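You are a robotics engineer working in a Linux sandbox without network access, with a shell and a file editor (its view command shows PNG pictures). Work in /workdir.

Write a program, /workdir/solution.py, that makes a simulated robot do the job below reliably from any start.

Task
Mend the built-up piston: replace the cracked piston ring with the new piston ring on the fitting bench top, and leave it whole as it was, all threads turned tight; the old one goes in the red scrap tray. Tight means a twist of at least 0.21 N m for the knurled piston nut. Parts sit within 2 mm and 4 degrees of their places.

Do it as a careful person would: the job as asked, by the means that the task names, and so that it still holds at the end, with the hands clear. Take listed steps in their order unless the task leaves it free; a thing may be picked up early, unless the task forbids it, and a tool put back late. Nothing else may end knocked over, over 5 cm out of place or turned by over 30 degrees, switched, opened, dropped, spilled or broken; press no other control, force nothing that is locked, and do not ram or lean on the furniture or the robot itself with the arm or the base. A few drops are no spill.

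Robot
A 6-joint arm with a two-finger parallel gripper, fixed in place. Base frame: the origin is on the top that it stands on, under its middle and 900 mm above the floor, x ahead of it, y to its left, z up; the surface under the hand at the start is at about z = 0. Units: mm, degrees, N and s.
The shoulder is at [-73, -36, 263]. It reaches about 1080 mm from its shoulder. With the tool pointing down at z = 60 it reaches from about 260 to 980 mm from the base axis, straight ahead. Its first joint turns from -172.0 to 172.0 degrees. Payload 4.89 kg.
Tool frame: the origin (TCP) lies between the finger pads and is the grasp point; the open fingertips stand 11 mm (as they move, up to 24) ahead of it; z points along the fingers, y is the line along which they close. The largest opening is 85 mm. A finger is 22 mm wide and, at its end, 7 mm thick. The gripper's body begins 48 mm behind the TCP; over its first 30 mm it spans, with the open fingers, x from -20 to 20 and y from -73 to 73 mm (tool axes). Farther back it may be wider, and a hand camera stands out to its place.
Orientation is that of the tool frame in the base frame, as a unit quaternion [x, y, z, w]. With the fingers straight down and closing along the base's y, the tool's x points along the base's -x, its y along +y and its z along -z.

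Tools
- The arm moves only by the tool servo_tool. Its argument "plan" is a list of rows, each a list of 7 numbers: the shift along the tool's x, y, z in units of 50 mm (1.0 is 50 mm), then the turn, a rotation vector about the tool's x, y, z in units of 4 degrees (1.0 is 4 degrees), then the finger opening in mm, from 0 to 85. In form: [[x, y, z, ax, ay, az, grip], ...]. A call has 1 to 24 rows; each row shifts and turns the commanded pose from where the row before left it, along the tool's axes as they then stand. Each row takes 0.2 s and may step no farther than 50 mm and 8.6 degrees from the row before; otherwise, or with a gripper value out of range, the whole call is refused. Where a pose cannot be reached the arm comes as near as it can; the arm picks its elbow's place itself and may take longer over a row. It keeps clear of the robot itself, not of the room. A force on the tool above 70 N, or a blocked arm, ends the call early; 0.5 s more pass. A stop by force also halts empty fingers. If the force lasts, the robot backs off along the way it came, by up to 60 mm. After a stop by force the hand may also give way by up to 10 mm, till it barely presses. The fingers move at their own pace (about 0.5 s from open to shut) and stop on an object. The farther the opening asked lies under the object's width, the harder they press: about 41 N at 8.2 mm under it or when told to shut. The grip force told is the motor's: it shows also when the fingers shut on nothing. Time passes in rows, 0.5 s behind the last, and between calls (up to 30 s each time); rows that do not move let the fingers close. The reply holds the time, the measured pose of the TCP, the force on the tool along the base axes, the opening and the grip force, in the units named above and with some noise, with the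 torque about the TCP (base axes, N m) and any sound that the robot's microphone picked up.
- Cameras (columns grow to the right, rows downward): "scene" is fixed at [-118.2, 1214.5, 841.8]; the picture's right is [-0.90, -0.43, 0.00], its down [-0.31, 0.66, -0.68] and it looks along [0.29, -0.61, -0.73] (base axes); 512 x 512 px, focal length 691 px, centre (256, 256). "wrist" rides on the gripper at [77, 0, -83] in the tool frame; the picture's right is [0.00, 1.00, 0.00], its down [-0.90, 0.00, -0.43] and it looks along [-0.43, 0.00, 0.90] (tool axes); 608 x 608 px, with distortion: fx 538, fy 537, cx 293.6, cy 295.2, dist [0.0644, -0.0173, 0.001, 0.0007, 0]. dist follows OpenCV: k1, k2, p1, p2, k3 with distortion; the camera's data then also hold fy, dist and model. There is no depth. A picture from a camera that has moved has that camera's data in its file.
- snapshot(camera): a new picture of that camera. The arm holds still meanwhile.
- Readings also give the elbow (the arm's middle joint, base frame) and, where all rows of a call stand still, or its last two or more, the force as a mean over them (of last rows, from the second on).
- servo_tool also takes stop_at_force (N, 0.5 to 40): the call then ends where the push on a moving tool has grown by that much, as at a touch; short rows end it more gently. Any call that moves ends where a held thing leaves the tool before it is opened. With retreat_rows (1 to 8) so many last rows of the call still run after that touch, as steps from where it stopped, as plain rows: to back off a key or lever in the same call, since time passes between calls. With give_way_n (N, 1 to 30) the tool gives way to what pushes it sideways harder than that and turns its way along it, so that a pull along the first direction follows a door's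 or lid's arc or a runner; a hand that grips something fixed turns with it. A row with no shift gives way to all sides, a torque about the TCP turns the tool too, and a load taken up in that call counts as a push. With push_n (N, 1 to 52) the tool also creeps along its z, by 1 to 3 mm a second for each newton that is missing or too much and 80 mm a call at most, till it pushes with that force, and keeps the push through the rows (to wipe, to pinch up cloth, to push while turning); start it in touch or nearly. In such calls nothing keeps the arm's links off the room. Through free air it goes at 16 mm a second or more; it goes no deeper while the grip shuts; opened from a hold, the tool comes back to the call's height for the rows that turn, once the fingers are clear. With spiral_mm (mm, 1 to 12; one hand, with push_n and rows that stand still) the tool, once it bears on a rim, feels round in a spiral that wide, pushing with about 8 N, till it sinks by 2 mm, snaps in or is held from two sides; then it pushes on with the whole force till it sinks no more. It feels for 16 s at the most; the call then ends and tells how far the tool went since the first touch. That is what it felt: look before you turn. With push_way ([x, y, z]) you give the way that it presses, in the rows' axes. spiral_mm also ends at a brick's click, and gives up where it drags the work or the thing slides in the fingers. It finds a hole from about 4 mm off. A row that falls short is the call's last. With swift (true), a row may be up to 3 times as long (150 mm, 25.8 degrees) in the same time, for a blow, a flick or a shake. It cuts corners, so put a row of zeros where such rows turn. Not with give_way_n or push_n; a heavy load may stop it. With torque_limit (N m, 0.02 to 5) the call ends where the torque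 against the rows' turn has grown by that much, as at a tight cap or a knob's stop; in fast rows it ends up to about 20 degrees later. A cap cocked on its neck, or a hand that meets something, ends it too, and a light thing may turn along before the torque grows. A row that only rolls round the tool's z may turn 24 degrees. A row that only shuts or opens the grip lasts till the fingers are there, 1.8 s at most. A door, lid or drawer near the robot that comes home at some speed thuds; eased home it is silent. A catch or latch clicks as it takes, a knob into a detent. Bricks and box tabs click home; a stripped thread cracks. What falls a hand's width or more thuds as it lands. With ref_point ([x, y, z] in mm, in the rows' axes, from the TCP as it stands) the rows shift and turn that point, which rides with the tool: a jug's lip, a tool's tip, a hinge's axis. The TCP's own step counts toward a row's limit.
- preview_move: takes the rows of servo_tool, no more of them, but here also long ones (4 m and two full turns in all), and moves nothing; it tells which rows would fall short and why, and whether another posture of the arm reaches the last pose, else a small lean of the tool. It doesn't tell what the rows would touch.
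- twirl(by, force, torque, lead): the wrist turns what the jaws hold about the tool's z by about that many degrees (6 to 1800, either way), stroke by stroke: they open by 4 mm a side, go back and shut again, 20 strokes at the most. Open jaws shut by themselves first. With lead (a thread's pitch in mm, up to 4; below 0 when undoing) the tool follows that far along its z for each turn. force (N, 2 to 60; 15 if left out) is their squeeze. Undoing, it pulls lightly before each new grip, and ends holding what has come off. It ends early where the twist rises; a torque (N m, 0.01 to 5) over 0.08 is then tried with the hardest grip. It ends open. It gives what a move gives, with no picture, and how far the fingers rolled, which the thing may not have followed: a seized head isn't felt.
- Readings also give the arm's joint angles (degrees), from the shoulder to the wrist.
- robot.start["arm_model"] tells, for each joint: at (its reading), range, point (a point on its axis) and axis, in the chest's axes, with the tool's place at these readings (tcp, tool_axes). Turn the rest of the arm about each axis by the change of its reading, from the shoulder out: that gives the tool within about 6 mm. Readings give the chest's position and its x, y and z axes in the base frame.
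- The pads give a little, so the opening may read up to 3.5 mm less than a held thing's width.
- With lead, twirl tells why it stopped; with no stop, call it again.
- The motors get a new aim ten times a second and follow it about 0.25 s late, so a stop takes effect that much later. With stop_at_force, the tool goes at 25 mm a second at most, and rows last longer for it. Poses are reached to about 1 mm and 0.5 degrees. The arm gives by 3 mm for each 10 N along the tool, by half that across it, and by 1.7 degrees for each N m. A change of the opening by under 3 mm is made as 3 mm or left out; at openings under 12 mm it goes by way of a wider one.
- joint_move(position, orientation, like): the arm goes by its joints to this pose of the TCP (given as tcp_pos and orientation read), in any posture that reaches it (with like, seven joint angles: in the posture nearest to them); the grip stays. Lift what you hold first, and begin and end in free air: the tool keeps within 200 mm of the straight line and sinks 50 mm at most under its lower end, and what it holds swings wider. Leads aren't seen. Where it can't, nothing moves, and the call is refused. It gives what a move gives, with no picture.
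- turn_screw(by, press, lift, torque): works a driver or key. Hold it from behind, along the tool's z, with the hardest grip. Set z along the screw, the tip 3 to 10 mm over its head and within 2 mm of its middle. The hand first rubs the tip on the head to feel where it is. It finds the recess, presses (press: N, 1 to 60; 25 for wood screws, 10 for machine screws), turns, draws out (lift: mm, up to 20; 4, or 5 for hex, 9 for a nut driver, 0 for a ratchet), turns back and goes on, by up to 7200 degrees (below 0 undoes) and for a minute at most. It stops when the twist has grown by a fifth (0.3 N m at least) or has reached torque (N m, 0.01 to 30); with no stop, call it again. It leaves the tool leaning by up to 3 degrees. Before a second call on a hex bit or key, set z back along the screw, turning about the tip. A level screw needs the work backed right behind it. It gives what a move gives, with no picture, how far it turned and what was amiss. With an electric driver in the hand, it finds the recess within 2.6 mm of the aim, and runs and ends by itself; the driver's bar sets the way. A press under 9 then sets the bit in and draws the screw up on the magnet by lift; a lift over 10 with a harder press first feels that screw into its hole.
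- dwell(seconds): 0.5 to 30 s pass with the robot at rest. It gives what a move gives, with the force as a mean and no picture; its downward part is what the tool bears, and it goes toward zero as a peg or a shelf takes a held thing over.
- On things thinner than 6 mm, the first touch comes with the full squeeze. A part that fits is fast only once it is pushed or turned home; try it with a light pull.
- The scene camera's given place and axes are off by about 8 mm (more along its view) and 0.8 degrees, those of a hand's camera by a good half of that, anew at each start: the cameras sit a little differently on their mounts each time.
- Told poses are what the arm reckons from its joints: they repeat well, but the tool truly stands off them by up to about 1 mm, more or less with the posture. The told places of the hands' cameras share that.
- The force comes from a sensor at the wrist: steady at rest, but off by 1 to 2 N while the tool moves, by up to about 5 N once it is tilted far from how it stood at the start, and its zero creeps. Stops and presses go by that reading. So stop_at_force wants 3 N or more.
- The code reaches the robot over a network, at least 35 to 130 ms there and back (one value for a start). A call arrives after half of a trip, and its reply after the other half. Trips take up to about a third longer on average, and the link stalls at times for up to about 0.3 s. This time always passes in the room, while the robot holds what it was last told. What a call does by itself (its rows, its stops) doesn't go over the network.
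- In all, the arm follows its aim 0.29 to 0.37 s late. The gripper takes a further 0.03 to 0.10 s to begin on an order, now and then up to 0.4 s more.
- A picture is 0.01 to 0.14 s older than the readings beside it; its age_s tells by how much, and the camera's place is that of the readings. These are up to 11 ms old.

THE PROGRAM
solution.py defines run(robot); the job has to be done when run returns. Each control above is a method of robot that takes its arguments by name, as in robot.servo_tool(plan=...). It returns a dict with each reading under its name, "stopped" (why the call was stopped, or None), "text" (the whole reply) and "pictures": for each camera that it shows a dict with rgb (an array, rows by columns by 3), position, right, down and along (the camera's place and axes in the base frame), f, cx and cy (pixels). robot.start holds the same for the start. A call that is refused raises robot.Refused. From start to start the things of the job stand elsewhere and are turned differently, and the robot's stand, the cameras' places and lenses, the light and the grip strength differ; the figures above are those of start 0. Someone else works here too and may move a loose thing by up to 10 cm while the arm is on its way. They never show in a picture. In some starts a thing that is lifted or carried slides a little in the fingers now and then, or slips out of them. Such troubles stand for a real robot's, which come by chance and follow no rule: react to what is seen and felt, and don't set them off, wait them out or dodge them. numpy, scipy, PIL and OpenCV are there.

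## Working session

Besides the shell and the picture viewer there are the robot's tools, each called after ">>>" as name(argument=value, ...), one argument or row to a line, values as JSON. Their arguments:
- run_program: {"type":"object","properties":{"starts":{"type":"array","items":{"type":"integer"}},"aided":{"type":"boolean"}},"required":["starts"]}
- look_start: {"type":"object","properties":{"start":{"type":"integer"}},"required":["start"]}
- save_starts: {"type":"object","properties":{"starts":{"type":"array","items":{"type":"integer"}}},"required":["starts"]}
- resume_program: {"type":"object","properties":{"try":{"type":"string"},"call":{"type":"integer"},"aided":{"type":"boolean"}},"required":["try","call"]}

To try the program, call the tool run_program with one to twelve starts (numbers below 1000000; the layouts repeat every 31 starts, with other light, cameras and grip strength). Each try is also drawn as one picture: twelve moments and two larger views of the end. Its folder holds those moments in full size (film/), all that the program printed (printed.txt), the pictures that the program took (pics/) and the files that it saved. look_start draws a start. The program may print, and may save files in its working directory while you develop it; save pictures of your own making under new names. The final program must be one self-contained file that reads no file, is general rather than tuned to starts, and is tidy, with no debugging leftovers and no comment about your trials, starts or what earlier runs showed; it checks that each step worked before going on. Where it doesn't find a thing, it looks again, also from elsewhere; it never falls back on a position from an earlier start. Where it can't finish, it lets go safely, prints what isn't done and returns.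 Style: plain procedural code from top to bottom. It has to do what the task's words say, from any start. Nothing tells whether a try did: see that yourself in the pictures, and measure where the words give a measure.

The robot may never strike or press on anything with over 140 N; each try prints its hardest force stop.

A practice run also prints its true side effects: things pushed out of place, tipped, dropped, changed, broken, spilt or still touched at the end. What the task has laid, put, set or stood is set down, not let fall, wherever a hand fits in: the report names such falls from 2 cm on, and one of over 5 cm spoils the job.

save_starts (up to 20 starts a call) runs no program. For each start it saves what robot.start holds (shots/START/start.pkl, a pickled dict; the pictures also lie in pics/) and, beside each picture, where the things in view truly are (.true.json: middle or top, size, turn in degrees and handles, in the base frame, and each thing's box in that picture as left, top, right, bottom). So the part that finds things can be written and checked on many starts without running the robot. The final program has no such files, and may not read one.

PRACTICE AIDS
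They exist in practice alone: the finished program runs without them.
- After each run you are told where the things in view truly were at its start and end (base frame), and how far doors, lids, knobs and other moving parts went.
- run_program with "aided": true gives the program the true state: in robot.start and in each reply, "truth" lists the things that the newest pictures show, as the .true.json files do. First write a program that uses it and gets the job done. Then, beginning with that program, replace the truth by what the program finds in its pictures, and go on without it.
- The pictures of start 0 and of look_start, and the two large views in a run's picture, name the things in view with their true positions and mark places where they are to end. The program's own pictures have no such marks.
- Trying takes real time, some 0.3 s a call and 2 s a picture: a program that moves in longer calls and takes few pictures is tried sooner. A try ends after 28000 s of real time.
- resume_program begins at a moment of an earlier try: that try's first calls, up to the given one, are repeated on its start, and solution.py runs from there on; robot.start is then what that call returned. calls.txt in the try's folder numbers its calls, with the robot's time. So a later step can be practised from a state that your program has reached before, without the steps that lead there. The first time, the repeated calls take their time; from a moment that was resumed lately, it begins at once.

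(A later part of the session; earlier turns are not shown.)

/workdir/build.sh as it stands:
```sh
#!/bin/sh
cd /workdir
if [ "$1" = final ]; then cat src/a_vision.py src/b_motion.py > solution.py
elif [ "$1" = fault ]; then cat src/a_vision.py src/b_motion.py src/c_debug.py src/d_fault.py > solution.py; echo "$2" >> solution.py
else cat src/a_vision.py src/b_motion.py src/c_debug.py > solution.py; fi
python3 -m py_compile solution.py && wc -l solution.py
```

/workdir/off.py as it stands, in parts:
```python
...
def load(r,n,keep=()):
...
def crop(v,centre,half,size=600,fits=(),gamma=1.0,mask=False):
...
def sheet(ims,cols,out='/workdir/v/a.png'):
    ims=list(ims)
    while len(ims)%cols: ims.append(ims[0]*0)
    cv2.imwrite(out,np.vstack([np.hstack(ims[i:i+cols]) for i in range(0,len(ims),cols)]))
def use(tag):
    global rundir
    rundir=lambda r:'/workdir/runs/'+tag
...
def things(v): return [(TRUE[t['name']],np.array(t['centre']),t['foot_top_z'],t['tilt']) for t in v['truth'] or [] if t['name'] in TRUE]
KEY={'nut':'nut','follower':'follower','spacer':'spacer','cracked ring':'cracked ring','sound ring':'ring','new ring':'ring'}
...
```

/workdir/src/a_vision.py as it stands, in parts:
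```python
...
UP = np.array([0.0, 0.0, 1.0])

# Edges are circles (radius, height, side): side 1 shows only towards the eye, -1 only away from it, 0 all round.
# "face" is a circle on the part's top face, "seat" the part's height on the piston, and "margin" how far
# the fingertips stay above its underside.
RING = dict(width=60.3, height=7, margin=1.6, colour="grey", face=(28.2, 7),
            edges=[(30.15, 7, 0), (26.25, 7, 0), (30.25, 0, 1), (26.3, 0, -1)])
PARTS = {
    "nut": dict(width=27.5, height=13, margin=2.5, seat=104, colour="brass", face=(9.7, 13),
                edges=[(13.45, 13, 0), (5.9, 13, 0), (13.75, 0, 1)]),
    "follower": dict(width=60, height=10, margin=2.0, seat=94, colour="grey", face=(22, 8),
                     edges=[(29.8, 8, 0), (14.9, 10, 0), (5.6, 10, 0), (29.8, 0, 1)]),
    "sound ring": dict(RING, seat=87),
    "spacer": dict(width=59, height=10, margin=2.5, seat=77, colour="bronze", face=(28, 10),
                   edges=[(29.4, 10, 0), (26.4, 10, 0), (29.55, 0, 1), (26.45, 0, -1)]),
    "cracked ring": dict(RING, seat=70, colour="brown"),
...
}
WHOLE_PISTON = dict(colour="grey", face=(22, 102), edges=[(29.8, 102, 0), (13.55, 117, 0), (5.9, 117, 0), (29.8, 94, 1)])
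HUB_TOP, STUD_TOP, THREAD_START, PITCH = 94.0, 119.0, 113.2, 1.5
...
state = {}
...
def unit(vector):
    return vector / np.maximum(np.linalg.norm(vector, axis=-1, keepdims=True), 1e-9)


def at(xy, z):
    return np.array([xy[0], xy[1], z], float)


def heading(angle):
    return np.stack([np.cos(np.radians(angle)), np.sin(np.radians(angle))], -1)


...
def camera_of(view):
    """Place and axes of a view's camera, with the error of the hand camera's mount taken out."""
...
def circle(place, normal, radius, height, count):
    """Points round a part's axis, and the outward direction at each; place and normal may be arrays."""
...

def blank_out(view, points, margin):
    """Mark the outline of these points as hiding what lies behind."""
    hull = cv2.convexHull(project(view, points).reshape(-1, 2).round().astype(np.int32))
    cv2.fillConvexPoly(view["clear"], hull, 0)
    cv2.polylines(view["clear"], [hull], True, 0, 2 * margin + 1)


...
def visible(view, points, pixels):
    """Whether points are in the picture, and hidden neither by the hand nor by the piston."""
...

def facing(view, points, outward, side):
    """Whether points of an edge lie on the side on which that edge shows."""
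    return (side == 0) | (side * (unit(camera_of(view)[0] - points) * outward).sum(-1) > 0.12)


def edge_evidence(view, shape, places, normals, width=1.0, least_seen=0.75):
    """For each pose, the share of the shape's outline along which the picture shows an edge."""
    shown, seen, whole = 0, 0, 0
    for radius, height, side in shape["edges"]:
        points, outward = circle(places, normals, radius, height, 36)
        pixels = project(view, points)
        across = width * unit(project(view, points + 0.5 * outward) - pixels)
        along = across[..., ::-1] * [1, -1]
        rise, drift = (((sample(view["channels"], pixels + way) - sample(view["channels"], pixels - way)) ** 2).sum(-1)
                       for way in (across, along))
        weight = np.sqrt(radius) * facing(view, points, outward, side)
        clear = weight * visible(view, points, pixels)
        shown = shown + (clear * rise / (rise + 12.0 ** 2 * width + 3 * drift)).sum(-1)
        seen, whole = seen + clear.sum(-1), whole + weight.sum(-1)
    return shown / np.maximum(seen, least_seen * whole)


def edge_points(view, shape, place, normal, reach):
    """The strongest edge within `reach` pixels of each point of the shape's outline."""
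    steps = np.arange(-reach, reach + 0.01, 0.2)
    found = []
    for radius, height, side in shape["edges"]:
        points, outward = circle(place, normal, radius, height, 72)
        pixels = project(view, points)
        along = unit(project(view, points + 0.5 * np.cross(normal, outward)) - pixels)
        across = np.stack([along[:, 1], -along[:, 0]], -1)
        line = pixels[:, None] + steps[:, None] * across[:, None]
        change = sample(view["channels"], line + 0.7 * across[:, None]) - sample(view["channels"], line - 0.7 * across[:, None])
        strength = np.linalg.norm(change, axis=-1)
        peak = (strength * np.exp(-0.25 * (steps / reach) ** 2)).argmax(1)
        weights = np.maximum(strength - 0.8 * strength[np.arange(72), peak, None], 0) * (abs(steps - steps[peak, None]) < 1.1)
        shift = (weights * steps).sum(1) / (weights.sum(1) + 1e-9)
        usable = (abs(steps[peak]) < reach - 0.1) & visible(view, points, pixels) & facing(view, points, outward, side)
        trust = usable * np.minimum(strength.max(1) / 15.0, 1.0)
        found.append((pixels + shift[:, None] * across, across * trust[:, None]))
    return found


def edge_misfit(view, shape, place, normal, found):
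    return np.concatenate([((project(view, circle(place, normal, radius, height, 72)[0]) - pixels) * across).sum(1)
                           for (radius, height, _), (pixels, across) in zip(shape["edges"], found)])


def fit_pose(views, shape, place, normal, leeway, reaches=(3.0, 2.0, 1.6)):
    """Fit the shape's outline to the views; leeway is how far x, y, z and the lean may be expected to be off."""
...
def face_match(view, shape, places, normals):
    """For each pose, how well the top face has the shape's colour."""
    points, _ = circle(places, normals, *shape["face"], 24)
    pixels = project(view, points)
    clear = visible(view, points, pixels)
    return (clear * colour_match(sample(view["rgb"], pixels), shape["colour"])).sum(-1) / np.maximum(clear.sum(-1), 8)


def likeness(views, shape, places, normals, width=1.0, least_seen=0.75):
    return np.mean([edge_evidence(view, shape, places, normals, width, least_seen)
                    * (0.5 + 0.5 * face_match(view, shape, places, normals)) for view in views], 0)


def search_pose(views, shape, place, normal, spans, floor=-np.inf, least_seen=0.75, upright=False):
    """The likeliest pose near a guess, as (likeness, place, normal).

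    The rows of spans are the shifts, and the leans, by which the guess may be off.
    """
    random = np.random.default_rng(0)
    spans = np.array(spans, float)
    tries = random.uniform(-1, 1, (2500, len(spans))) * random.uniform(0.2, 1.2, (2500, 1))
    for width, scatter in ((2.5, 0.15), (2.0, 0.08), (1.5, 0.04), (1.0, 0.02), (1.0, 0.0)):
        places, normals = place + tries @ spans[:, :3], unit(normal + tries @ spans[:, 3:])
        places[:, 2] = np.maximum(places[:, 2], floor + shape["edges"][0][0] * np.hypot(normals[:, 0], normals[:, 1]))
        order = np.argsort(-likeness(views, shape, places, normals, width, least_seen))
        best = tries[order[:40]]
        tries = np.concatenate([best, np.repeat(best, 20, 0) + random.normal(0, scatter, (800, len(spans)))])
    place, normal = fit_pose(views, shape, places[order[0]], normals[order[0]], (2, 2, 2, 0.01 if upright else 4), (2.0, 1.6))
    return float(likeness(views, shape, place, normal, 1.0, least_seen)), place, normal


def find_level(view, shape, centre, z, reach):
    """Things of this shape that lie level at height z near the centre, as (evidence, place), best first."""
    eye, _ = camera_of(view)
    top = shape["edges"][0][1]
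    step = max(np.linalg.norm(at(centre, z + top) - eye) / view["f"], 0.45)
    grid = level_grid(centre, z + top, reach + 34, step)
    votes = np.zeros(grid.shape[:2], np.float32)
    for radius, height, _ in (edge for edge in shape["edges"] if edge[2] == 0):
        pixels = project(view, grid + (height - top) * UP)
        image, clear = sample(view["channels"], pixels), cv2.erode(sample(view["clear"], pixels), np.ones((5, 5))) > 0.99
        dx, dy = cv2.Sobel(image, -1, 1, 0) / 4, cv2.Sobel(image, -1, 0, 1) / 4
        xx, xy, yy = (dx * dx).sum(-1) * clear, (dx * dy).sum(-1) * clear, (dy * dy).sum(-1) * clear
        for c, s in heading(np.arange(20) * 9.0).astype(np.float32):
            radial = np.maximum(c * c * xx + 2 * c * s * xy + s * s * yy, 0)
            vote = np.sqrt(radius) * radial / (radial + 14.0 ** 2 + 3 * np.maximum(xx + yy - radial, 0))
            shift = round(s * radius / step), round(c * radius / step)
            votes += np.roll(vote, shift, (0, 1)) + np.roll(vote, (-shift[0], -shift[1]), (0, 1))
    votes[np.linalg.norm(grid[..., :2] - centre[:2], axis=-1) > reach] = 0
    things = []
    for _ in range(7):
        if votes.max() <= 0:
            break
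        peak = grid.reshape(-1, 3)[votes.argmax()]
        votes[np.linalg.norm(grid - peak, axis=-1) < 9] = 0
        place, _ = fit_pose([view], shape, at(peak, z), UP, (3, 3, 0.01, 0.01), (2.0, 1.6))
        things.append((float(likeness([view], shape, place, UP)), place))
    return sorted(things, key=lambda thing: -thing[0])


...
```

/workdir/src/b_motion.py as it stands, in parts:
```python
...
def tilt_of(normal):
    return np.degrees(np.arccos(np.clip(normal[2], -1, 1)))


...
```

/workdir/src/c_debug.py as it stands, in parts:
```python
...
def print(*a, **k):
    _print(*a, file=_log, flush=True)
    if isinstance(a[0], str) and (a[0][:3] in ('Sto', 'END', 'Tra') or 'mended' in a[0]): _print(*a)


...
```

View /workdir/v/a.png

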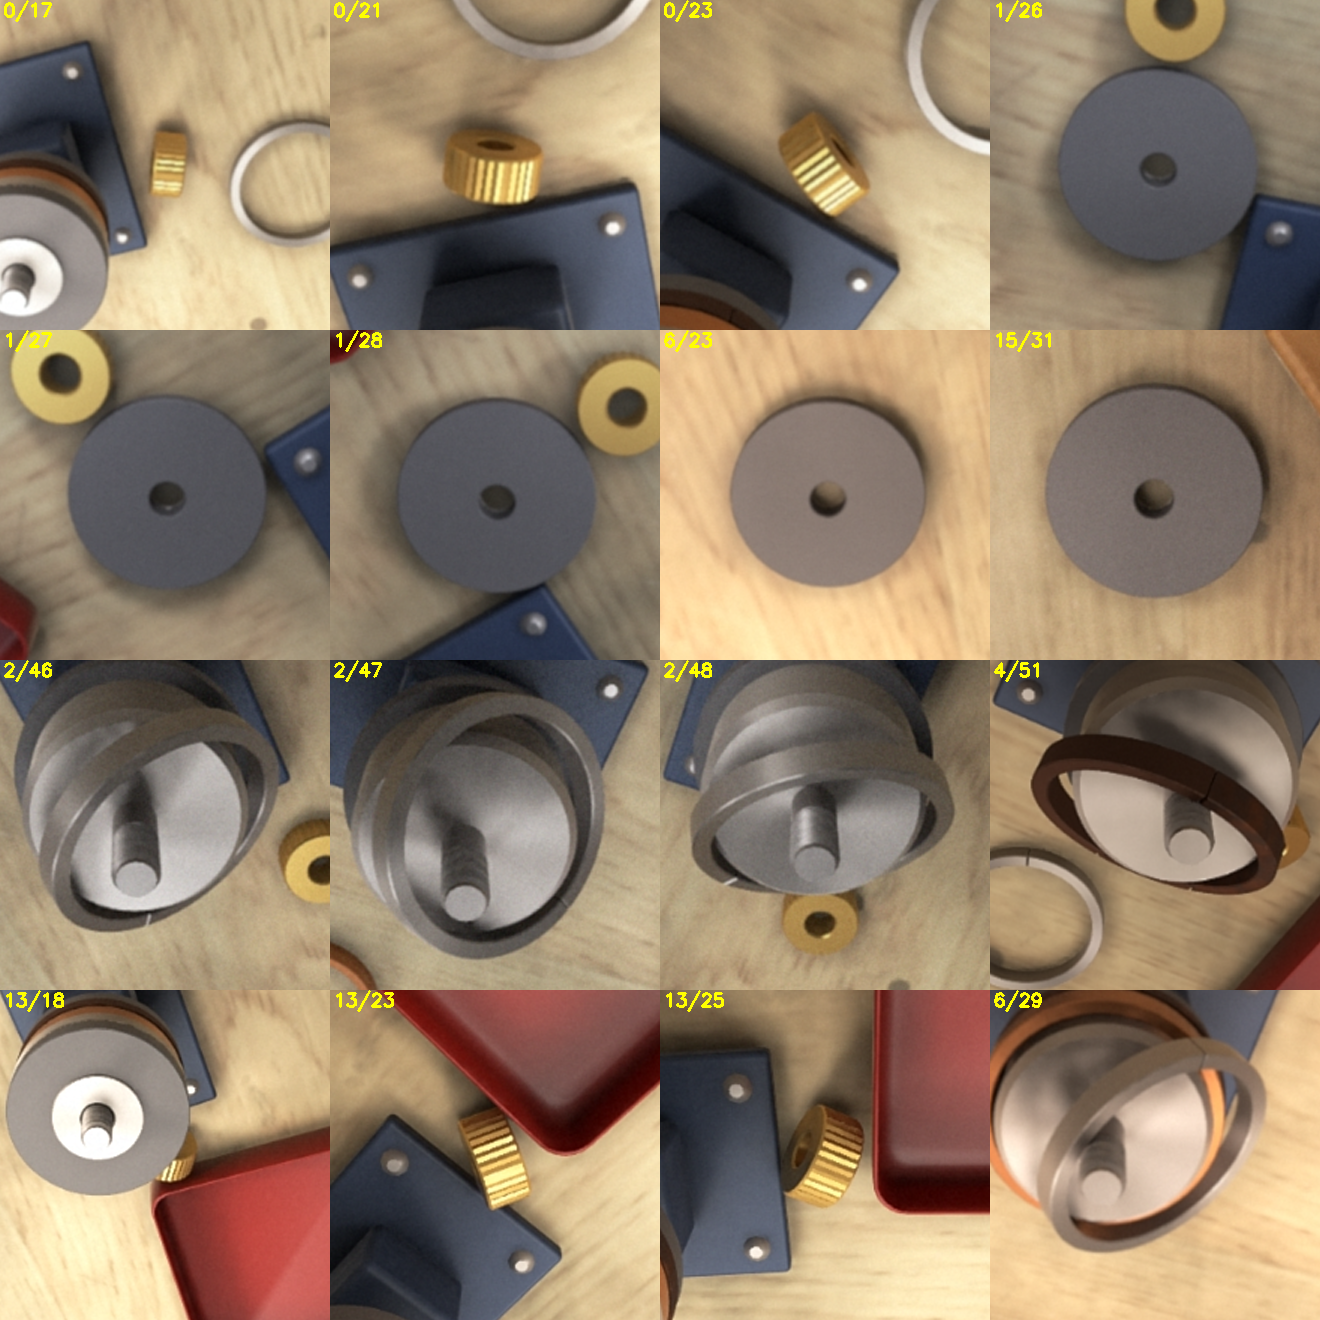

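```bash
cd /workdir && cp -r src src_013 && ./build.sh final && cat off.py && cat src/c_debug.py src/d_fault.py && cat lg.sh odd.sh
```

```text
1052 solution.py
import pickle,glob,json,os,sys,time
exec(open('/workdir/src/a_vision.py').read()+open('/workdir/src/b_motion.py').read())
np.set_printoptions(precision=2,suppress=True,linewidth=220)
def rundir(r): return glob.glob('/workdir/runs/%03d_*'%r)[0]
class R:
    def __init__(s,pic): s.pic=pic
    def snapshot(s,camera): return dict(pictures=dict(wrist=s.pic))
def load(r,n,keep=()):
    d=rundir(r); s=pickle.load(open(f'{d}/s{n:03d}.pkl','rb'))
    fs=sorted(f for f in glob.glob(d+'/pics/*.png'))
    fs=[f for f in fs if not os.path.basename(f).startswith('000_')]
    fs.sort(key=lambda f:int(os.path.basename(f).split('_')[0]))
    pic=dict(s['pic'],rgb=cv2.imread(fs[n])[...,::-1].copy())
    old={k:state[k] for k in keep if k in state}
    state.clear(); state.update(s['state']); state.update(old)
    if os.path.exists(d+'/clutter.npy'): state['clutter']=np.load(d+'/clutter.npy')
    v=look(R(pic)); v['truth']=s['truth']; v['tag']=f'{r}/{n}'
    return v
def npics(r): return len(glob.glob(rundir(r)+'/s[0-9]*.pkl'))
def crop(v,centre,half,size=600,fits=(),gamma=1.0,mask=False):
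    c=project(v,np.array(centre,float)); k=size/(2*half)
    M=np.array([[k,0,size/2-k*c[0]],[0,k,size/2-k*c[1]]])
    rgb=255*(v['rgb']/255)**gamma
    if mask: rgb=rgb*(0.5+0.5*v['clear'][...,None])+(1-v['clear'][...,None])*[0,60,0]
    im=cv2.warpAffine(rgb.astype(np.uint8)[...,::-1].copy(),M,(size,size),flags=cv2.INTER_CUBIC)
    for shape,place,normal in fits:
        for rr,h,sd in shape['edges']:
            P,o=circle(place,normal,rr,h,60); P=P[facing(v,P,o,sd)]; u=project(v,P); ok=visible(v,P,u)
            for p,o in zip(u@M[:,:2].T+M[:,2],ok): cv2.circle(im,tuple((p*16).round().astype(int)),16,(0,255,0) if o else (255,0,255),-1,cv2.LINE_AA,4)
    cv2.putText(im,v['tag'],(3,16),0,.6,(0,255,255),2)
    return im
def sheet(ims,cols,out='/workdir/v/a.png'):
    ims=list(ims)
    while len(ims)%cols: ims.append(ims[0]*0)
    cv2.imwrite(out,np.vstack([np.hstack(ims[i:i+cols]) for i in range(0,len(ims),cols)]))
def use(tag):
    global rundir
    rundir=lambda r:'/workdir/runs/'+tag
TRUE={'knurled piston nut':'nut','piston follower':'follower','bronze spacer ring':'spacer','cracked piston ring':'cracked ring','piston ring':'ring'}
def things(v): return [(TRUE[t['name']],np.array(t['centre']),t['foot_top_z'],t['tilt']) for t in v['truth'] or [] if t['name'] in TRUE]
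KEY={'nut':'nut','follower':'follower','spacer':'spacer','cracked ring':'cracked ring','sound ring':'ring','new ring':'ring'}
def is_scene(n): return not pickle.load(open(f'{rundir(0)}/s{n:03d}.pkl','rb'))


# ---------------------------------------------------------------- DEV ONLY
import pickle, time, traceback
np.set_printoptions(precision=2, suppress=True, linewidth=220)
_dev = dict(n=0, calls=0, depth=0, truth=[])
_print = print
_log = open('log.txt', 'w')
def print(*a, **k):
    _print(*a, file=_log, flush=True)
    if isinstance(a[0], str) and (a[0][:3] in ('Sto', 'END', 'Tra') or 'mended' in a[0]): _print(*a)


def _fmt(x):
    if isinstance(x, dict): return '{}'
    if isinstance(x, (float, np.floating)): return '%.2f' % x
    if isinstance(x, np.ndarray): return str(x.round(2)) if x.size < 10 else 'arr'
    if isinstance(x, (tuple, list)): return '(' + ', '.join(_fmt(y) for y in x[:4]) + ')'
    if callable(x) or isinstance(x, _Robot): return ''
    return str(x)


def _trace(name, enter=False, args=True):
    f = globals()[name]
    def g(*a, **k):
        head = name + '(' + (' '.join(_fmt(x) for x in a if _fmt(x) not in ('', '{}', '({})')) if args else '') + ')'
        if enter: print('  ' * _dev['depth'] + '>', head, 't=%.0f call=%d' % (state['reading']['t'], _dev['calls']))
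        _dev['depth'] += 1
        try: r = f(*a, **k)
        finally: _dev['depth'] -= 1
        extra = ''
        if name == 'measure_hold' and state['held']: extra = 'hold ' + _fmt(state['hold']) + ' tilt %.1f' % tilt_of(-state['hold'][1])
        if name == 'calibrate': extra = 'mount ' + _fmt(state['mount'])
        if not enter or r is not None: print('  ' * _dev['depth'] + ' ', head, '->', _fmt(r), extra, '#%d' % (_dev['n'] - 1))
        return r
    globals()[name] = g


for _n in ('bring', 'survey', 'screw_on', 'pick_up', 'put_on_bench', 'put_on_piston', 'put_in_tray', 'start_thread', 'tighten', 'withdraw'): _trace(_n, True)
for _n in ('search_pose', 'calibrate'): _trace(_n, args=False)
for _n in ('find_tray', 'level_on_bench', 'examine', 'best_approach', 'measure_hold', 'meet_nut', 'free_spot', 'set_down', 'find_piston', 'slide_down', 'nut_lifts'): _trace(_n)


class _Robot:
    def __init__(self, robot):
        self.robot, self.start, self.Refused = robot, robot.start, robot.Refused

    def __getattr__(self, name):
        def call(**k):
            r = getattr(self.robot, name)(**k)
            _dev['calls'] += 1
            if name == 'snapshot':
                keep = {key: (value if key != 'reading' else {a: b for a, b in value.items() if a not in ('pictures', 'arm_model')}) for key, value in state.items() if key != 'clutter'}
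                pic = dict(list(r['pictures'].values())[0]); pic.pop('rgb')
                pickle.dump(dict(pic=pic, state=keep, truth=r.get('truth'), call=_dev['calls']), open('s%03d.pkl' % _dev['n'], 'wb'))
                if 'clutter' in state: np.save('clutter.npy', state['clutter'])
                _dev['n'] += 1
            elif r['stopped'] or name == 'twirl' or 'push_n' in k or state['opening'] == 0:
                held = held_pose()[0] if state['held'] else None
                state_before = state['reading']; state['reading'] = r
                held = held_pose()[0] if state['held'] else None
                state['reading'] = state_before
                print('  ' * _dev['depth'] + '   .', name, {a: b for a, b in k.items() if a != 'plan'}, 't', r['t'], r['tcp_pos'], 'part', _fmt(held), 'F', r['contact_force'], 'Tz', r['wrist_torque'][2], 'w', r['gripper_width'], r['gripper_force'], 'j7', r['joint angles'][-1], (r['stopped'] or '').replace('stopped in row ', 'STOP').replace(': the force on the tool', '')[:45], [l for l in r['text'].split('\n') if 'sound' in l or 'hear' in l or 'rolled' in l] or '')
            return r
        return call


_run = run
def run(robot):
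    try: _run(_Robot(robot))
    except Exception: print(traceback.format_exc())
    print('END t', state['reading']['t'], 'calls', _dev['calls'], 'pics', _dev['n'], 'cpu', time.process_time())


# ---------------------------------------------------------------- DEV ONLY: deliberate drops to practise recovery
_fault = dict(done=set(), rng=None)
def _inject(fname):
    f = globals()[fname]
    def g(robot):
        name = state['held']
        if _fault['rng'] is None: _fault['rng'] = np.random.default_rng(int(robot.start['pictures']['scene']['rgb'].astype(int).sum()) + SALT)
        rng = _fault['rng']
        key = (name, fname)
        if key not in _fault['done'] and name in WHICH and fname in WHEN:
            _fault['done'].add(key)
            r = rng.uniform(*SPAN)
            centre = state['axis'] if MODE == 'piston' else state['tray'][0]
            if MODE == 'part':
                others = [p for k, p in state['where'].items() if k != name and p[2] < 3]
                if not others: return f(robot)
                centre = others[rng.integers(len(others))][:2]
            xy = centre + r * heading(rng.uniform(0, 360))
            go_over(robot, xy)
            state['where'][name], state['held'] = held_pose()[0], None
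            set_fingers(robot, PARTS[name]['width'] + 6)
            robot.dwell(seconds=1.0)
            t = robot.robot.snapshot(camera='scene'); _dev['calls'] += 1
            pickle.dump({}, open('s%03d.pkl' % _dev['n'], 'wb')); _dev['n'] += 1
            rel = lambda c: (np.array(c) - at(state['axis'], 0)).round().astype(int).tolist()
            key = {'nut': 'knurled', 'follower': 'follower', 'spacer': 'spacer', 'cracked ring': 'cracked'}.get(name, 'piston ring')
            print('DROP', name, fname, 'r %.0f' % r, [(rel(x['centre']), x['tilt']) for x in t.get('truth') or [] if (key in x['name'] if key != 'piston ring' else x['name'] == key)])
            raise Slipped(name)
        return f(robot)
    globals()[fname] = g
for _n in ('put_on_bench', 'put_on_piston', 'put_in_tray'): _inject(_n)
#!/bin/sh
f=runs/$1/log.txt; [ -f $f ] || f=runs/$1/printed.txt
grep -v "best_approach\|level_on_bench\|free_spot\|calibrate\|servo_tool {} t.*j7 [-0-9. ]*$\|set_down(\|pick_up(.*True" $f | sed 's/  */ /g; s/\[ /[/g' | cut -c1-${2:-170}
#!/bin/sh
for d in runs/$1_start*; do f=$d/log.txt; echo "== $d $(grep -c 'slide_down' $f) slides, $(grep -c 'STOP' $f) stops, $(grep -c '> pick_up' $f) picks; $(tail -1 $f)"; grep "slipped\|-> None\|-> False\|Stopped:\|Traceback\|Error\|({}, False)" $f | grep -v "nut_lifts(5" | sed 's/  */ /g' | cut -c1-110 | head -${2:-8}; done
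```

>>> run_program(
  starts=[35,38],
)

```text
start 35: the program ran to its end; ended at 824 s after 299 calls; force stops 0; side effects: none; picture: runs/014_start35/film.png
truly, at the start (base frame, mm): piston ring middle [257.0, 611.0, 4.0], turned 107.0 degrees; bronze spacer ring middle [144.0, 620.0, 82.0], turned 90.0 degrees; piston ring middle [144.0, 620.0, 90.0], turned 90.0 degrees; piston follower middle [144.0, 620.0, 99.0], turned 90.0 degrees; knurled piston nut middle [144.0, 620.0, 110.0], turned 90.0 degrees; cracked piston ring middle [144.0, 620.0, 73.0], turned 90.0 degrees; scrap tray top [226.0, 767.0, 4.0], turned 82.0 degrees
truly, at the end (base frame, mm): piston ring middle [144.0, 620.0, 73.0], turned 124.0 degrees; bronze spacer ring middle [144.0, 620.0, 82.0], turned 87.0 degrees; piston ring middle [143.0, 620.0, 90.0], turned 86.0 degrees; piston follower middle [144.0, 620.0, 99.0], turned 85.0 degrees; knurled piston nut middle [144.0, 620.0, 110.0], turned -153.0 degrees; cracked piston ring middle [226.0, 767.0, 8.0], turned 40.0 degrees; scrap tray top [226.0, 767.0, 4.0], turned 82.0 degrees; red scrap tray middle [226.0, 767.0, 13.0], turned 82.0 degrees; ink pad middle [-136.0, 590.0, 8.0], turned 90.0 degrees; rubber stamp middle [-136.0, 720.0, 39.0], turned 90.0 degrees; second fitting bench drawer middle [132.0, 723.0, -123.0], slid to 0.0 (shut 0.0, open 445.0); job card middle [-136.0, 420.0, 0.0], turned 96.0 degrees
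truly, parts that move: second fitting bench drawer slides from 0 (shut) to 445 (open) mm: 0 at the start, 0 to 0 on the way, 0 at the end; left fitting bench drawer slides from 0 (shut) to 445 (open) mm: 0 at the start, 0 to 0 on the way, 0 at the end
The nut slipped out of the fingers; looking for it.
The piston is mended and its nut is tight.

start 38: the program ran to its end; ended at 768 s after 292 calls; force stops 0; side effects: none; picture: runs/014_start38/film.png
truly, at the start (base frame, mm): piston ring middle [205.0, 409.0, 4.0], turned 177.0 degrees; bronze spacer ring middle [94.0, 570.0, 82.0], turned 90.0 degrees; piston ring middle [94.0, 570.0, 90.0], turned 90.0 degrees; piston follower middle [94.0, 570.0, 99.0], turned 90.0 degrees; knurled piston nut middle [94.0, 570.0, 110.0], turned 90.0 degrees; cracked piston ring middle [94.0, 570.0, 74.0], turned 90.0 degrees; scrap tray top [157.0, 736.0, 4.0], turned 96.0 degrees; ear defenders middle [-346.0, 390.0, 418.0], turned -90.0 degrees; pipe wrench middle [-353.0, 670.0, 341.0], turned 19.0 degrees; flat screwdriver middle [-358.0, 111.0, 404.0], turned 142.0 degrees; job card middle [-186.0, 370.0, 0.0], turned 96.0 degrees; ink pad middle [-186.0, 540.0, 8.0], turned 90.0 degrees; steel parts dish middle [-226.0, 200.0, 21.0], turned 90.0 degrees; rubber stamp middle [-186.0, 670.0, 39.0], turned 90.0 degrees
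truly, at the end (base frame, mm): piston ring middle [94.0, 570.0, 73.0], turned -164.0 degrees; bronze spacer ring middle [93.0, 571.0, 82.0], turned 87.0 degrees; piston ring middle [93.0, 570.0, 90.0], turned 86.0 degrees; piston follower middle [94.0, 570.0, 99.0], turned 85.0 degrees; knurled piston nut middle [94.0, 570.0, 110.0], turned -122.0 degrees; cracked piston ring middle [157.0, 737.0, 8.0], turned 57.0 degrees; scrap tray top [157.0, 736.0, 4.0], turned 96.0 degrees; red scrap tray middle [157.0, 736.0, 13.0], turned 96.0 degrees; ink pad middle [-186.0, 540.0, 8.0], turned 90.0 degrees; rubber stamp middle [-186.0, 670.0, 39.0], turned 90.0 degrees; second fitting bench drawer middle [82.0, 673.0, -122.0], slid to 0.0 (shut 0.0, open 445.0); job card middle [-186.0, 370.0, 0.0], turned 96.0 degrees
truly, parts that move: second fitting bench drawer slides from 0 (shut) to 445 (open) mm: 0 at the start, 0 to 0 on the way, 0 at the end; left fitting bench drawer slides from 0 (shut) to 445 (open) mm: 0 at the start, 0 to 0 on the way, 0 at the end
The piston is mended and its nut is tight.
```

```bash
cd /workdir && python3 - <<'E'
import re
p='src/a_vision.py'; s=open(p).read()
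def rep(a,b):
    global s
    assert s.count(a)==1,(a,s.count(a))
    s=s.replace(a,b)
rep('''# Edges are circles (radius, height, side): side 1 shows only towards the eye, -1 only away from it, 0 all round.
# "face" is a circle on the part's top face, "seat" the part's height on the piston, and "margin" how far
# the fingertips stay above its underside.
RING = dict(width=60.3, height=7, margin=1.6, colour="grey", face=(28.2, 7),
            edges=[(30.15, 7, 0), (26.25, 7, 0), (30.25, 0, 1), (26.3, 0, -1)])''',
'''# An edge is a circle (radius, height, wall, face) between a wall that looks outward (1) or inward (-1) and a face
# that looks up (1) or down (-1). "face" is a circle on the part's top, "seat" the part's height on the piston, and
# "margin" how far the fingertips stay above its underside.
RING = dict(width=60.3, height=7, margin=1.6, colour="grey", face=(28.2, 7),
            edges=[(30.15, 7, 1, 1), (26.25, 7, -1, 1), (30.25, 0, 1, -1), (26.3, 0, -1, -1)])''')
rep("edges=[(13.45, 13, 0), (5.9, 13, 0), (13.75, 0, 1)]","edges=[(13.45, 13, 1, 1), (5.9, 13, 0, 1), (13.75, 0, 1, -1), (5.9, 0, 0, -1)]")
rep("edges=[(29.8, 8, 0), (14.9, 10, 0), (5.6, 10, 0), (29.8, 0, 1)]","edges=[(29.8, 8, 1, 1), (14.9, 10, 0, 1), (5.6, 10, 0, 1), (29.8, 0, 1, -1), (5.6, 0, 0, -1)]")
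rep("edges=[(29.4, 10, 0), (26.4, 10, 0), (29.55, 0, 1), (26.45, 0, -1)]","edges=[(29.4, 10, 1, 1), (26.4, 10, -1, 1), (29.55, 0, 1, -1), (26.45, 0, -1, -1)]")
rep('''WHOLE_PISTON = dict(colour="grey", face=(22, 102), edges=[(29.8, 102, 0), (13.55, 117, 0), (5.9, 117, 0), (29.8, 94, 1)])''',
'''WHOLE_PISTON = dict(height=117, colour="grey", face=(22, 102),
                    edges=[(29.8, 102, 1, 1), (13.55, 117, 1, 1), (5.9, 117, 0, 1), (29.8, 94, 1, -1)])''')
rep('''def facing(view, points, outward, side):
    """Whether points of an edge lie on the side on which that edge shows."""
    return (side == 0) | (side * (unit(camera_of(view)[0] - points) * outward).sum(-1) > 0.12)
''','''def facing(view, points, outward, normal, wall, face):
    """Whether the wall or the face beside points of an edge is turned to the eye."""
    to_eye = unit(camera_of(view)[0] - points)
    return np.maximum(wall * (to_eye * outward).sum(-1), face * (to_eye * normal[..., None, :]).sum(-1)) > 0.12
''')
rep('''    for radius, height, side in shape["edges"]:
        points, outward = circle(places, normals, radius, height, 36)''','''    for radius, height, wall, face in shape["edges"]:
        points, outward = circle(places, normals, radius, height, 36)''')
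rep("weight = np.sqrt(radius) * facing(view, points, outward, side)","weight = np.sqrt(radius) * facing(view, points, outward, normals, wall, face)")
rep('''    for radius, height, side in shape["edges"]:
        points, outward = circle(place, normal, radius, height, 72)''','''    for radius, height, wall, face in shape["edges"]:
        points, outward = circle(place, normal, radius, height, 72)''')
rep('''        usable = (abs(steps[peak]) < reach - 0.1) & visible(view, points, pixels) & facing(view, points, outward, side)
        trust = usable * np.minimum(strength.max(1) / 15.0, 1.0)''','''        shown = visible(view, points, pixels) & facing(view, points, outward, normal, wall, face)
        trust = shown * (abs(steps[peak]) < reach - 0.1) * np.minimum(strength.max(1) / 15.0, 1.0)''')
rep("for (radius, height, _), (pixels, across) in zip","for (radius, height, _, _), (pixels, across) in zip")
rep('''for radius, height, _ in (edge for edge in shape["edges"] if edge[2] == 0):''','''for radius, height, _, _ in (edge for edge in shape["edges"] if edge[3] > 0):''')
open(p,'w').write(s)
p='off.py'; s=open(p).read()
rep("for rr,h,sd in shape['edges']:","for rr,h,wl,fc in shape['edges']:")
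rep("facing(v,P,o,sd)","facing(v,P,o,normal,wl,fc)")
open(p,'w').write(s)
E
cat > t14.py <<'E'
exec(open('/workdir/off.py').read())
# list triples of close views (thorough examine) in run 013
for st in (0,1,2,4,6,13,15,18):
    use(f'013_start{st}')
    log=open(f'runs/013_start{st}/log.txt').read().split('\n')
    for l in log:
        if 'DROP' in l or ('examine' in l): print(st, re.sub(' +',' ',l)[:130])
E
sed -i '1a import re' t14.py; python3 t14.py | awk '{k=$1; if ($2=="DROP") n=0; n++; if (n<=4) print}' | cut -c1-130 | head -120
```

```text
0  examine(new ring [ 36.18 708.34 -0. ] False) -> ([ 36.14 708.85 -0. ], [0. 0. 1.]) #10
0  examine(nut [144.37 670.36 104. ] False) -> ([144.47 670.04 104.45], [0. 0. 1.]) #12
0 DROP nut put_on_bench r 35 [([-54, 10, 13], 90)]
0  examine(nut [144.37 670.36 94. ] True) -> None #20
0  examine(nut [ 90.52 682.77 -0. ] True) -> None #23
1  examine(new ring [ 74.98 365.14 -0. ] False) -> ([ 74.12 365.42 -0. ], [0. 0. 1.]) #10
1 DROP nut put_on_bench r 37 [([86, 87, 7], 0)]
1  examine(nut [179.66 655.16 -0. ] True) -> ([179.5 654.95 -0. ], [0. 0. 1.]) #18
1  examine(follower [ 93.71 569.02 94. ] False) -> ([ 93.7 569.06 93.96], [0. 0. 1.]) #19
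1 DROP follower put_on_bench r 26 [([39, 82, 5], 180)]
1  examine(follower [ 96.5 594.99 133.26] False) -> None #21
1  examine(follower [ 93.71 569.02 94. ] True) -> None #25
1  examine(follower [133.19 651.32 0. ] True) -> None #28
2 DROP nut put_on_bench r 15 [([84, 34, 7], 180)]
2  examine(nut [ 682.22 -135.06 129.1 ] False) -> None #17
2  examine(nut [ 753.44 -109.6 -0. ] True) -> ([ 752.98 -109.46 -0. ], [0. 0. 1.]) #19
2  examine(follower [ 669.69 -143.54 94. ] False) -> ([ 669.86 -143.56 93.91], [ 0. -0. 1.]) #20
2 DROP follower put_on_bench r 0 [([0, 0, 99], 0)]
2  examine(follower [ 669.02 -143.64 133.71] False) -> ([ 669.98 -143.48 94.01], [ 0. -0. 1.]) #22
2  examine(follower [ 579.01 -245.65 0. ] False) -> ([ 578.93 -244.86 -0. ], [0. 0. 1.]) #24
2  examine(sound ring [ 669.69 -143.54 87. ] False) -> ([ 670.17 -143.61 86.68], [-0. 0. 1.]) #25
2 DROP sound ring put_on_bench r 13 [([-98, 99, 4], 0), ([0, 0, 91], 0)]
2  examine(sound ring [ 663.75 -132.27 132.99] False) -> ([ 670.34 -143.36 86.67], [-0. 0. 1.]) #27
2  examine(sound ring [711.91 -11.34 0. ] False) -> ([711.72 -11.48 -0. ], [0. 0. 1.]) #29
2  examine(spacer [ 669.69 -143.54 77. ] False) -> ([ 669.98 -144.63 77.28], [-0. 0. 1.]) #30
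2 DROP spacer put_on_bench r 26 [([-18, -130, 5], 180)]
2  examine(spacer [ 658.49 -166.19 132.98] False) -> None #32
2  examine(spacer [ 651.94 -273.45 -0. ] True) -> ([ 651.87 -273.42 -0. ], [0. 0. 1.]) #34
2  examine(cracked ring [ 669.69 -143.54 70. ] False) -> ([ 669.73 -143.66 70.32], [0. 0. 1.]) #35
2 DROP cracked ring put_in_tray r 4 [([0, 0, 74], 0)]
2  examine(cracked ring [ 669.15 -139.54 133.13] False) -> ([ 670.02 -143.86 70.46], [0. 0. 1.]) #37
2  examine(cracked ring [ 865.86 -213.5 0. ] False) -> ([ 866.19 -212.72 4. ], [0. 0. 1.]) #40
2  examine(new ring [571.54 -44.63 -0. ] False) -> ([571.4 -44.89 -0. ], [0. 0. 1.]) #42
2 DROP new ring put_on_piston r 15 [([6, 5, 90], 35), ([42, 132, 4], 0)]
2  examine(new ring [ 683.83 -137.62 133.2 ] False) -> None #44
2  examine(new ring [ 669.69 -143.54 94. ] True) -> None #48
4  examine(new ring [256.39 610.68 -0. ] False) -> ([256.63 611.02 -0. ], [0. 0. 1.]) #10
4 DROP nut put_on_bench r 26 [([39, 53, 12], 27)]
4  examine(nut [170.01 621.82 128.9 ] False) -> None #17
4  examine(nut [143.42 619.71 94. ] True) -> None #21
4  examine(nut [182.47 673.65 0. ] True) -> ([181.65 674.01 -0. ], [0. 0. 1.]) #23
4 DROP follower put_on_bench r 15 [([50, -71, 7], 171)]
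4  examine(follower [154.51 608.3 133.57] False) -> None #26
4  examine(follower [143.42 619.71 94. ] True) -> None #30
4  examine(follower [192.84 547.87 -0. ] True) -> ([191.6 549.32 3.54], [ 0.1 -0.18 0.98]) #33
4 DROP sound ring put_on_bench r 0 [([114, -8, 4], 0), ([1, 1, 91], 0)]
4  examine(sound ring [143.31 619.18 133.24] False) -> ([143.43 619.96 86.81], [-0. -0. 1.]) #38
4  examine(sound ring [ 23.57 686.31 0. ] False) -> ([ 23.23 684.92 -0. ], [0. 0. 1.]) #40
4  examine(spacer [143.42 619.71 77. ] False) -> ([143.12 620.05 76.81], [0. 0. 1.]) #41
4 DROP spacer put_on_bench r 23 [([-14, -73, 9], 171)]
4  examine(spacer [142.02 596.88 133.81] False) -> None #43
4  examine(spacer [128.37 547.12 0. ] True) -> ([128.43 546.06 -0. ], [0. 0. 1.]) #45
4  examine(cracked ring [143.42 619.71 70. ] False) -> ([143.45 620.07 70.65], [0. 0. 1.]) #46
4 DROP cracked ring put_in_tray r 4 [([14, -1, 88], 42)]
4  examine(cracked ring [145.95 621.82 134.35] False) -> None #48
4  examine(cracked ring [143.42 619.71 94. ] True) -> None #52
4  examine(cracked ring [164.2 650.02 -0. ] True) -> None #56
6 DROP nut put_on_bench r 40 [([-32, -55, 11], 161)]
6  examine(nut [539.68 246.48 0. ] True) -> ([538.66 247.21 0. ], [0. 0. 1.]) #18
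6  examine(follower [573.15 302.73 94. ] False) -> ([573.27 302.76 93.75], [ 0. -0. 1.]) #19
6 DROP follower put_on_bench r 16 [([-57, 118, 5], 180)]
6  examine(follower [565.29 316.71 134.15] False) -> None #21
6  examine(follower [515.78 421.36 0. ] True) -> ([515.63 421.44 0. ], [0. 0. 1.]) #23
6  examine(sound ring [573.15 302.73 87. ] False) -> ([573.81 302.03 86.3 ], [-0. 0. 1.]) #24
6 DROP sound ring put_on_bench r 19 [([-144, -37, 4], 0), ([13, 7, 89], 36)]
6  examine(sound ring [591.65 309.94 134.2 ] False) -> None #26
6  examine(sound ring [573.15 302.73 94. ] True) -> None #30
13  examine(new ring [ 1.19 447.18 -0. ] False) -> ([ 0.63 446.93 -0. ], [0. 0. 1.]) #10
13 DROP nut put_on_bench r 24 [([-6, 64, 14], 77)]
13  examine(nut [144.71 593.06 129.4 ] False) -> None #17
13  examine(nut [143.68 568.83 94. ] True) -> None #21
13  examine(nut [135.53 641.82 -0. ] True) -> None #25
15 DROP nut put_on_bench r 25 [([48, -62, 7], 180)]
15  examine(nut [556.47 249.43 128.9 ] False) -> None #17
15  examine(nut [586.75 205.72 -0. ] True) -> ([586.87 205.38 -0. ], [0. 0. 1.]) #19
15  examine(follower [539.09 266.94 94. ] False) -> ([539.19 266.69 94. ], [ 0. -0. 1.]) #20
15 DROP follower put_on_bench r 26 [([-81, 260, 5], 180)]
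15  examine(follower [540.76 293.1 133.8 ] False) -> None #22
15  examine(follower [539.09 266.94 94. ] True) -> None #26
15  examine(follower [457.74 529.08 0. ] True) -> ([458.08 526.5 0. ], [0. 0. 1.]) #31
15 DROP sound ring put_on_bench r 12 [([-168, 37, 4], 0), ([-15, -3, 90], 35)]
15  examine(sound ring [527.37 263.17 134.05] False) -> None #34
15  examine(sound ring [539.09 266.94 94. ] True) -> None #38
15  examine(sound ring [533.52 235.36 -0. ] True) -> None #43
18 DROP nut put_on_bench r 18 [([20, -7, 110], 7)]
18  examine(nut [ 536.75 -151.78 129.5 ] False) -> None #17
18  examine(nut [ 519.48 -145.2 94. ] True) -> ([ 537.95 -152.87 103.46], [ 0.11 -0.04 0.99]) #21
18  examine(nut [ 429.06 -246.92 0. ] False) -> ([ 428.79 -246.09 -0. ], [0. 0. 1.]) #23
18 DROP follower put_on_bench r 23 [([68, -117, 5], 180)]
18  examine(follower [ 533.56 -162.72 133.91] False) -> None #26
18  examine(follower [ 587.2 -263.71 0. ] True) -> ([ 586.5 -262.92 0. ], [0. 0. 1.]) #28
18  examine(sound ring [ 519.48 -145.2 87. ] False) -> ([ 518.91 -144.89 86.81], [-0. 0. 1.]) #29
18 DROP sound ring put_on_bench r 10 [([124, -71, 4], 0), ([98, 211, 4], 180)]
18  examine(sound ring [ 521.2 -136.03 133.91] False) -> None #31
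18  examine(sound ring [ 519.48 -145.2 94. ] True) -> None #35
18  examine(sound ring [ 636.02 -210.56 -0. ] True) -> None #38
18 DROP spacer put_on_bench r 27 [([20, 173, 5], 0)]
18  examine(spacer [ 525.64 -118.38 132.64] False) -> None #49
18  examine(spacer [538.52 26.35 -0. ] True) -> ([538.55 26.71 -0. ], [0. 0. 1.]) #51
18  examine(cracked ring [ 519.48 -145.2 70. ] False) -> ([ 519.52 -145.58 70.88], [0. 0. 1.]) #52
18 DROP cracked ring put_in_tray r 43 [([42, -46, 8], 171)]
18  examine(cracked ring [ 561.3 -192.18 0. ] True) -> ([ 559.98 -191.8 5.14], [ 0.07 -0.15 0.99]) #57
18  examine(cracked ring [733.74 -47.27 0. ] False) -> ([733.51 -47.89 4. ], [0. 0. 1.]) #61
18  examine(new ring [ 642.75 -217. -0. ] False) -> ([ 642.86 -216.64 -0. ], [0. 0. 1.]) #63
18 DROP new ring put_on_piston r 29 [([130, -1047, -870], 90), ([98, 211, 4], 180)]
18  examine(new ring [ 490.42 -145.95 134.2 ] False) -> None #65
18  examine(new ring [ 519.48 -145.2 94. ] True) -> None #69
```

```bash
cd /workdir && python3 - <<'E'
p='src/a_vision.py'; s=open(p).read()
a=s.index('def search_pose'); b=s.index('def find_level')
s=s[:a]+'''def search_pose(views, shape, place, normal, spans, floor=-np.inf, least_seen=0.75, count=2500):
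    """The likeliest pose near a guess, as (likeness, place, normal).

    The rows of spans are the shifts, and the turns about the middle of the shape, by which the guess may be off.
    """
    random = np.random.default_rng(0)
    spans, half = np.array(spans, float), shape["height"] / 2
    tries = random.uniform(-1, 1, (count, len(spans))) * random.uniform(0.4, 1.2, (count, 1))
    rounds = [(4.0, 0.12), (3.0, 0.08), (2.5, 0.06), (2.0, 0.04), (1.5, 0.02), (1.0, 0.01), (1.0, 0.0)]
    for width, scatter in rounds if count > 2500 else [(2.5, 0.15), (2.0, 0.08), (1.5, 0.04), (1.0, 0.02), (1.0, 0.0)]:
        normals = Rotation.from_rotvec(tries @ spans[:, 3:], degrees=True).apply(normal)
        middles = place + half * normal + tries @ spans[:, :3]
        middles[:, 2] = np.maximum(middles[:, 2], floor + depth_of(shape, normals))
        order = np.argsort(-likeness(views, shape, middles - half * normals, normals, width, least_seen))
        best = tries[order[:count // 60]]
        tries = np.concatenate([best, np.repeat(best, 20, 0) + random.normal(0, scatter, (20 * len(best), len(spans)))])
    normal = normals[order[0]]
    leeway = 2, 2, 2, 4 if spans[:, 3:].any() else 0.01
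    place, normal = fit_pose(views, shape, middles[order[0]] - half * normal, normal, leeway, (2.0, 1.6))
    return float(likeness(views, shape, place, normal, 1.0, least_seen)), place, normal


'''+s[b:]
s=s.replace('''def blank_out(''','''def depth_of(shape, normal):
    """How far the lowest point of a shape lies under its middle."""
    return shape["edges"][0][0] * np.hypot(normal[..., 0], normal[..., 1]) + shape["height"] / 2 * abs(normal[..., 2])


def blank_out(''')
open(p,'w').write(s)
E
cat > t15.py <<'E'
exec(open('/workdir/off.py').read())
from multiprocessing import Pool
cases=[(0,20,'nut',None),(0,23,'nut',(90.5,682.8)),(1,25,'follower',None),(1,28,'follower',(133.2,651.3)),(2,48,'new ring',None),(4,21,'nut',None),(4,30,'follower',None),
(4,33,'follower',(192.8,547.9)),(4,52,'cracked ring',None),(4,56,'cracked ring',(164.2,650)),(6,30,'sound ring',None),(13,21,'nut',None),(13,25,'nut',(135.5,641.8)),(15,26,'follower',None),(15,38,'sound ring',None),
(15,43,'sound ring',(533.5,235.4)),(18,21,'nut',None),(18,35,'sound ring',None),(18,38,'sound ring',(636,-210.6)),(18,57,'cracked ring',(561.3,-192.2)),(18,69,'new ring',None)]
COUNT=int(sys.argv[1])
def one(c):
    cv2.setNumThreads(1)
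    st,n,name,g=c; use(f'013_start{st}')
    views=[load(0,k) for k in (n-2,n-1,n)]
    part=PARTS[name]; lean=90 if name=='nut' else 45; t=time.time(); out=[]
    for nrm in ([UP,-UP] if name=='follower' else [UP]):
        if g is None: mid,sp,fl=at(state['axis'],(part['seat']+STUD_TOP)/2+5),[20,20,(STUD_TOP-part['seat'])/2+4],part['seat']-2
        else: mid,sp,fl=at(g,10),[14,14,14],0
        sc,pl,nr=search_pose(views,part,mid-part['height']/2*nrm,nrm,np.diag(sp+[lean,lean,0])[:5],fl,0.6,COUNT)
        m=pl+part['height']/2*nr
        tr=[(np.linalg.norm(c-m),tl) for v in views for k,c,_,tl in things(v) if k==KEY[name]]
        out.append('%.2f z %5.1f tilt %3.0f  truth d %s'%(sc,m[2],tilt_of(nr),'%.1f tilt %d'%min(tr) if tr else '-'))
    return f'{st:2d}/{n} {name:12s} {"high" if g is None else "low "} {time.time()-t:4.1f}s '+' | '.join(out)
with Pool(4) as p: print('\n'.join(p.map(one,cases)))
E
nproc; python3 t15.py 9000
```

```text
2
 0/20 nut          high 31.7s 0.19 z 108.6 tilt   3  truth d 110.3 tilt 90
 0/23 nut          low  30.9s 0.37 z  13.4 tilt  31  truth d 1.9 tilt 90
 1/25 follower     high 73.3s 0.26 z  99.7 tilt   5  truth d 133.7 tilt 180 | 0.34 z  96.3 tilt 177  truth d 132.3 tilt 180
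 1/28 follower     low  74.3s 0.46 z   5.9 tilt   3  truth d 1.3 tilt 180 | 0.67 z   4.8 tilt 179  truth d 0.9 tilt 180
 2/48 new ring     high 28.5s 0.46 z  89.4 tilt  35  truth d 0.6 tilt 35
 4/21 nut          high 30.3s 0.15 z 109.1 tilt   2  truth d 120.0 tilt 27
 4/30 follower     high 74.9s 0.26 z  97.6 tilt   2  truth d 125.1 tilt 171 | 0.33 z  97.0 tilt 176  truth d 122.5 tilt 171
 4/33 follower     low  74.8s 0.51 z   8.4 tilt  12  truth d 1.8 tilt 171 | 0.78 z   7.7 tilt 171  truth d 1.3 tilt 171
 4/52 cracked ring high 34.4s 0.55 z  88.6 tilt  42  truth d 1.5 tilt 42
 4/56 cracked ring low  29.9s 0.18 z  14.4 tilt  19  truth d 77.9 tilt 42
 6/30 sound ring   high 33.3s 0.28 z  88.1 tilt   2  truth d 14.4 tilt 36
13/21 nut          high 29.9s 0.16 z 108.8 tilt   2  truth d 115.8 tilt 77
13/25 nut          low  31.5s 0.39 z  21.4 tilt  62  truth d 9.1 tilt 77
15/26 follower     high 61.4s 0.26 z 104.7 tilt  16  truth d 288.0 tilt 180 | 0.32 z  98.0 tilt 176  truth d 286.9 tilt 180
15/38 sound ring   high 32.1s 0.36 z  90.8 tilt   2  truth d 6.4 tilt 35
15/43 sound ring   low  30.6s 0.15 z  14.8 tilt  17  truth d 78.4 tilt 35
18/21 nut          high 30.3s 0.71 z 109.9 tilt   7  truth d 1.2 tilt 7
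18/35 sound ring   high 29.7s 0.25 z  89.0 tilt   1  truth d 170.6 tilt 0
18/38 sound ring   low  31.0s 0.78 z   3.9 tilt   1  truth d 1.0 tilt 0
18/57 cracked ring low  27.8s 0.76 z   8.6 tilt   9  truth d 1.7 tilt 171
18/69 new ring     high 24.4s 0.36 z  69.2 tilt   3  truth d 241.8 tilt 180
```

```bash
cd /workdir && cat > t16.py <<'E'
exec(open('/workdir/off.py').read())
ims=[]
for st,n,name in [(0,23,'nut'),(13,25,'nut'),(6,30,'sound ring'),(15,38,'sound ring')]:
    use(f'013_start{st}')
    views=[load(0,k) for k in (n-2,n-1,n)]
    part=PARTS[name]
    c,tl=[(c,tl) for k,c,_,tl in things(views[0]) if k==KEY[name] and tl>20][0]
    d=heading(np.arange(0,360,5.)); N=np.c_[d*np.sin(np.radians(tl)),np.full(72,np.cos(np.radians(tl)))]
    L=likeness(views,part,c-part['height']/2*N,N,2.5,0.6); nr=N[L.argmax()]
    sc,pl,nr=search_pose(views,part,c-part['height']/2*nr,nr,np.diag([2,2,2,6,6,6]),-np.inf,0.6)
    print(st,name,'%.2f'%sc,pl+part['height']/2*nr-c,tilt_of(nr),nr,c-at(state['axis'],0),[ ['%.2f'%likeness([v],part,pl,nr,w,0.6) for w in (1,2.5,4)] for v in views],['%.2f'%face_match(v,part,pl,nr) for v in views])
    ims+=[crop(v,c,60 if name=='nut' else 140,400,[(part,pl,nr)]) for v in views]
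sheet(ims,3)
import cProfile,pstats
pr=cProfile.Profile(); pr.enable(); search_pose(views,part,c-part['height']/2*nr,nr,np.diag([2,2,2,6,6,6]),-np.inf,0.6); pr.disable()
pstats.Stats(pr).sort_stats('tottime').print_stats(8)
E
python3 t16.py | cut -c1-220
```

```text
0 nut 0.32 [ 3.49  2.55 -1.24] 88.47721624124733 [-0.38 -0.92  0.03] [-54.37   9.64  13.  ] [['0.34', '0.42', '0.44'], ['0.28', '0.34', '0.35'], ['0.32', '0.41', '0.42']] ['0.94', '0.84', '0.72']Traceback (most recent call last):
  File "/workdir/t16.py", line 12, in <module>
    ims+=[crop(v,c,60 if name=='nut' else 140,400,[(part,pl,nr)]) for v in views]
          ~~~~^^^^^^^^^^^^^^^^^^^^^^^^^^^^^^^^^^^^^^^^^^^^^^^^^^^
  File "<string>", line 28, in crop
  File "<string>", line 173, in visible
  File "<string>", line 97, in sample
cv2.error: OpenCV(4.12.0) /io/opencv/modules/imgproc/src/imgwarp.cpp:1703: error: (-215:Assertion failed) !_map1.empty() in function 'remap'
```

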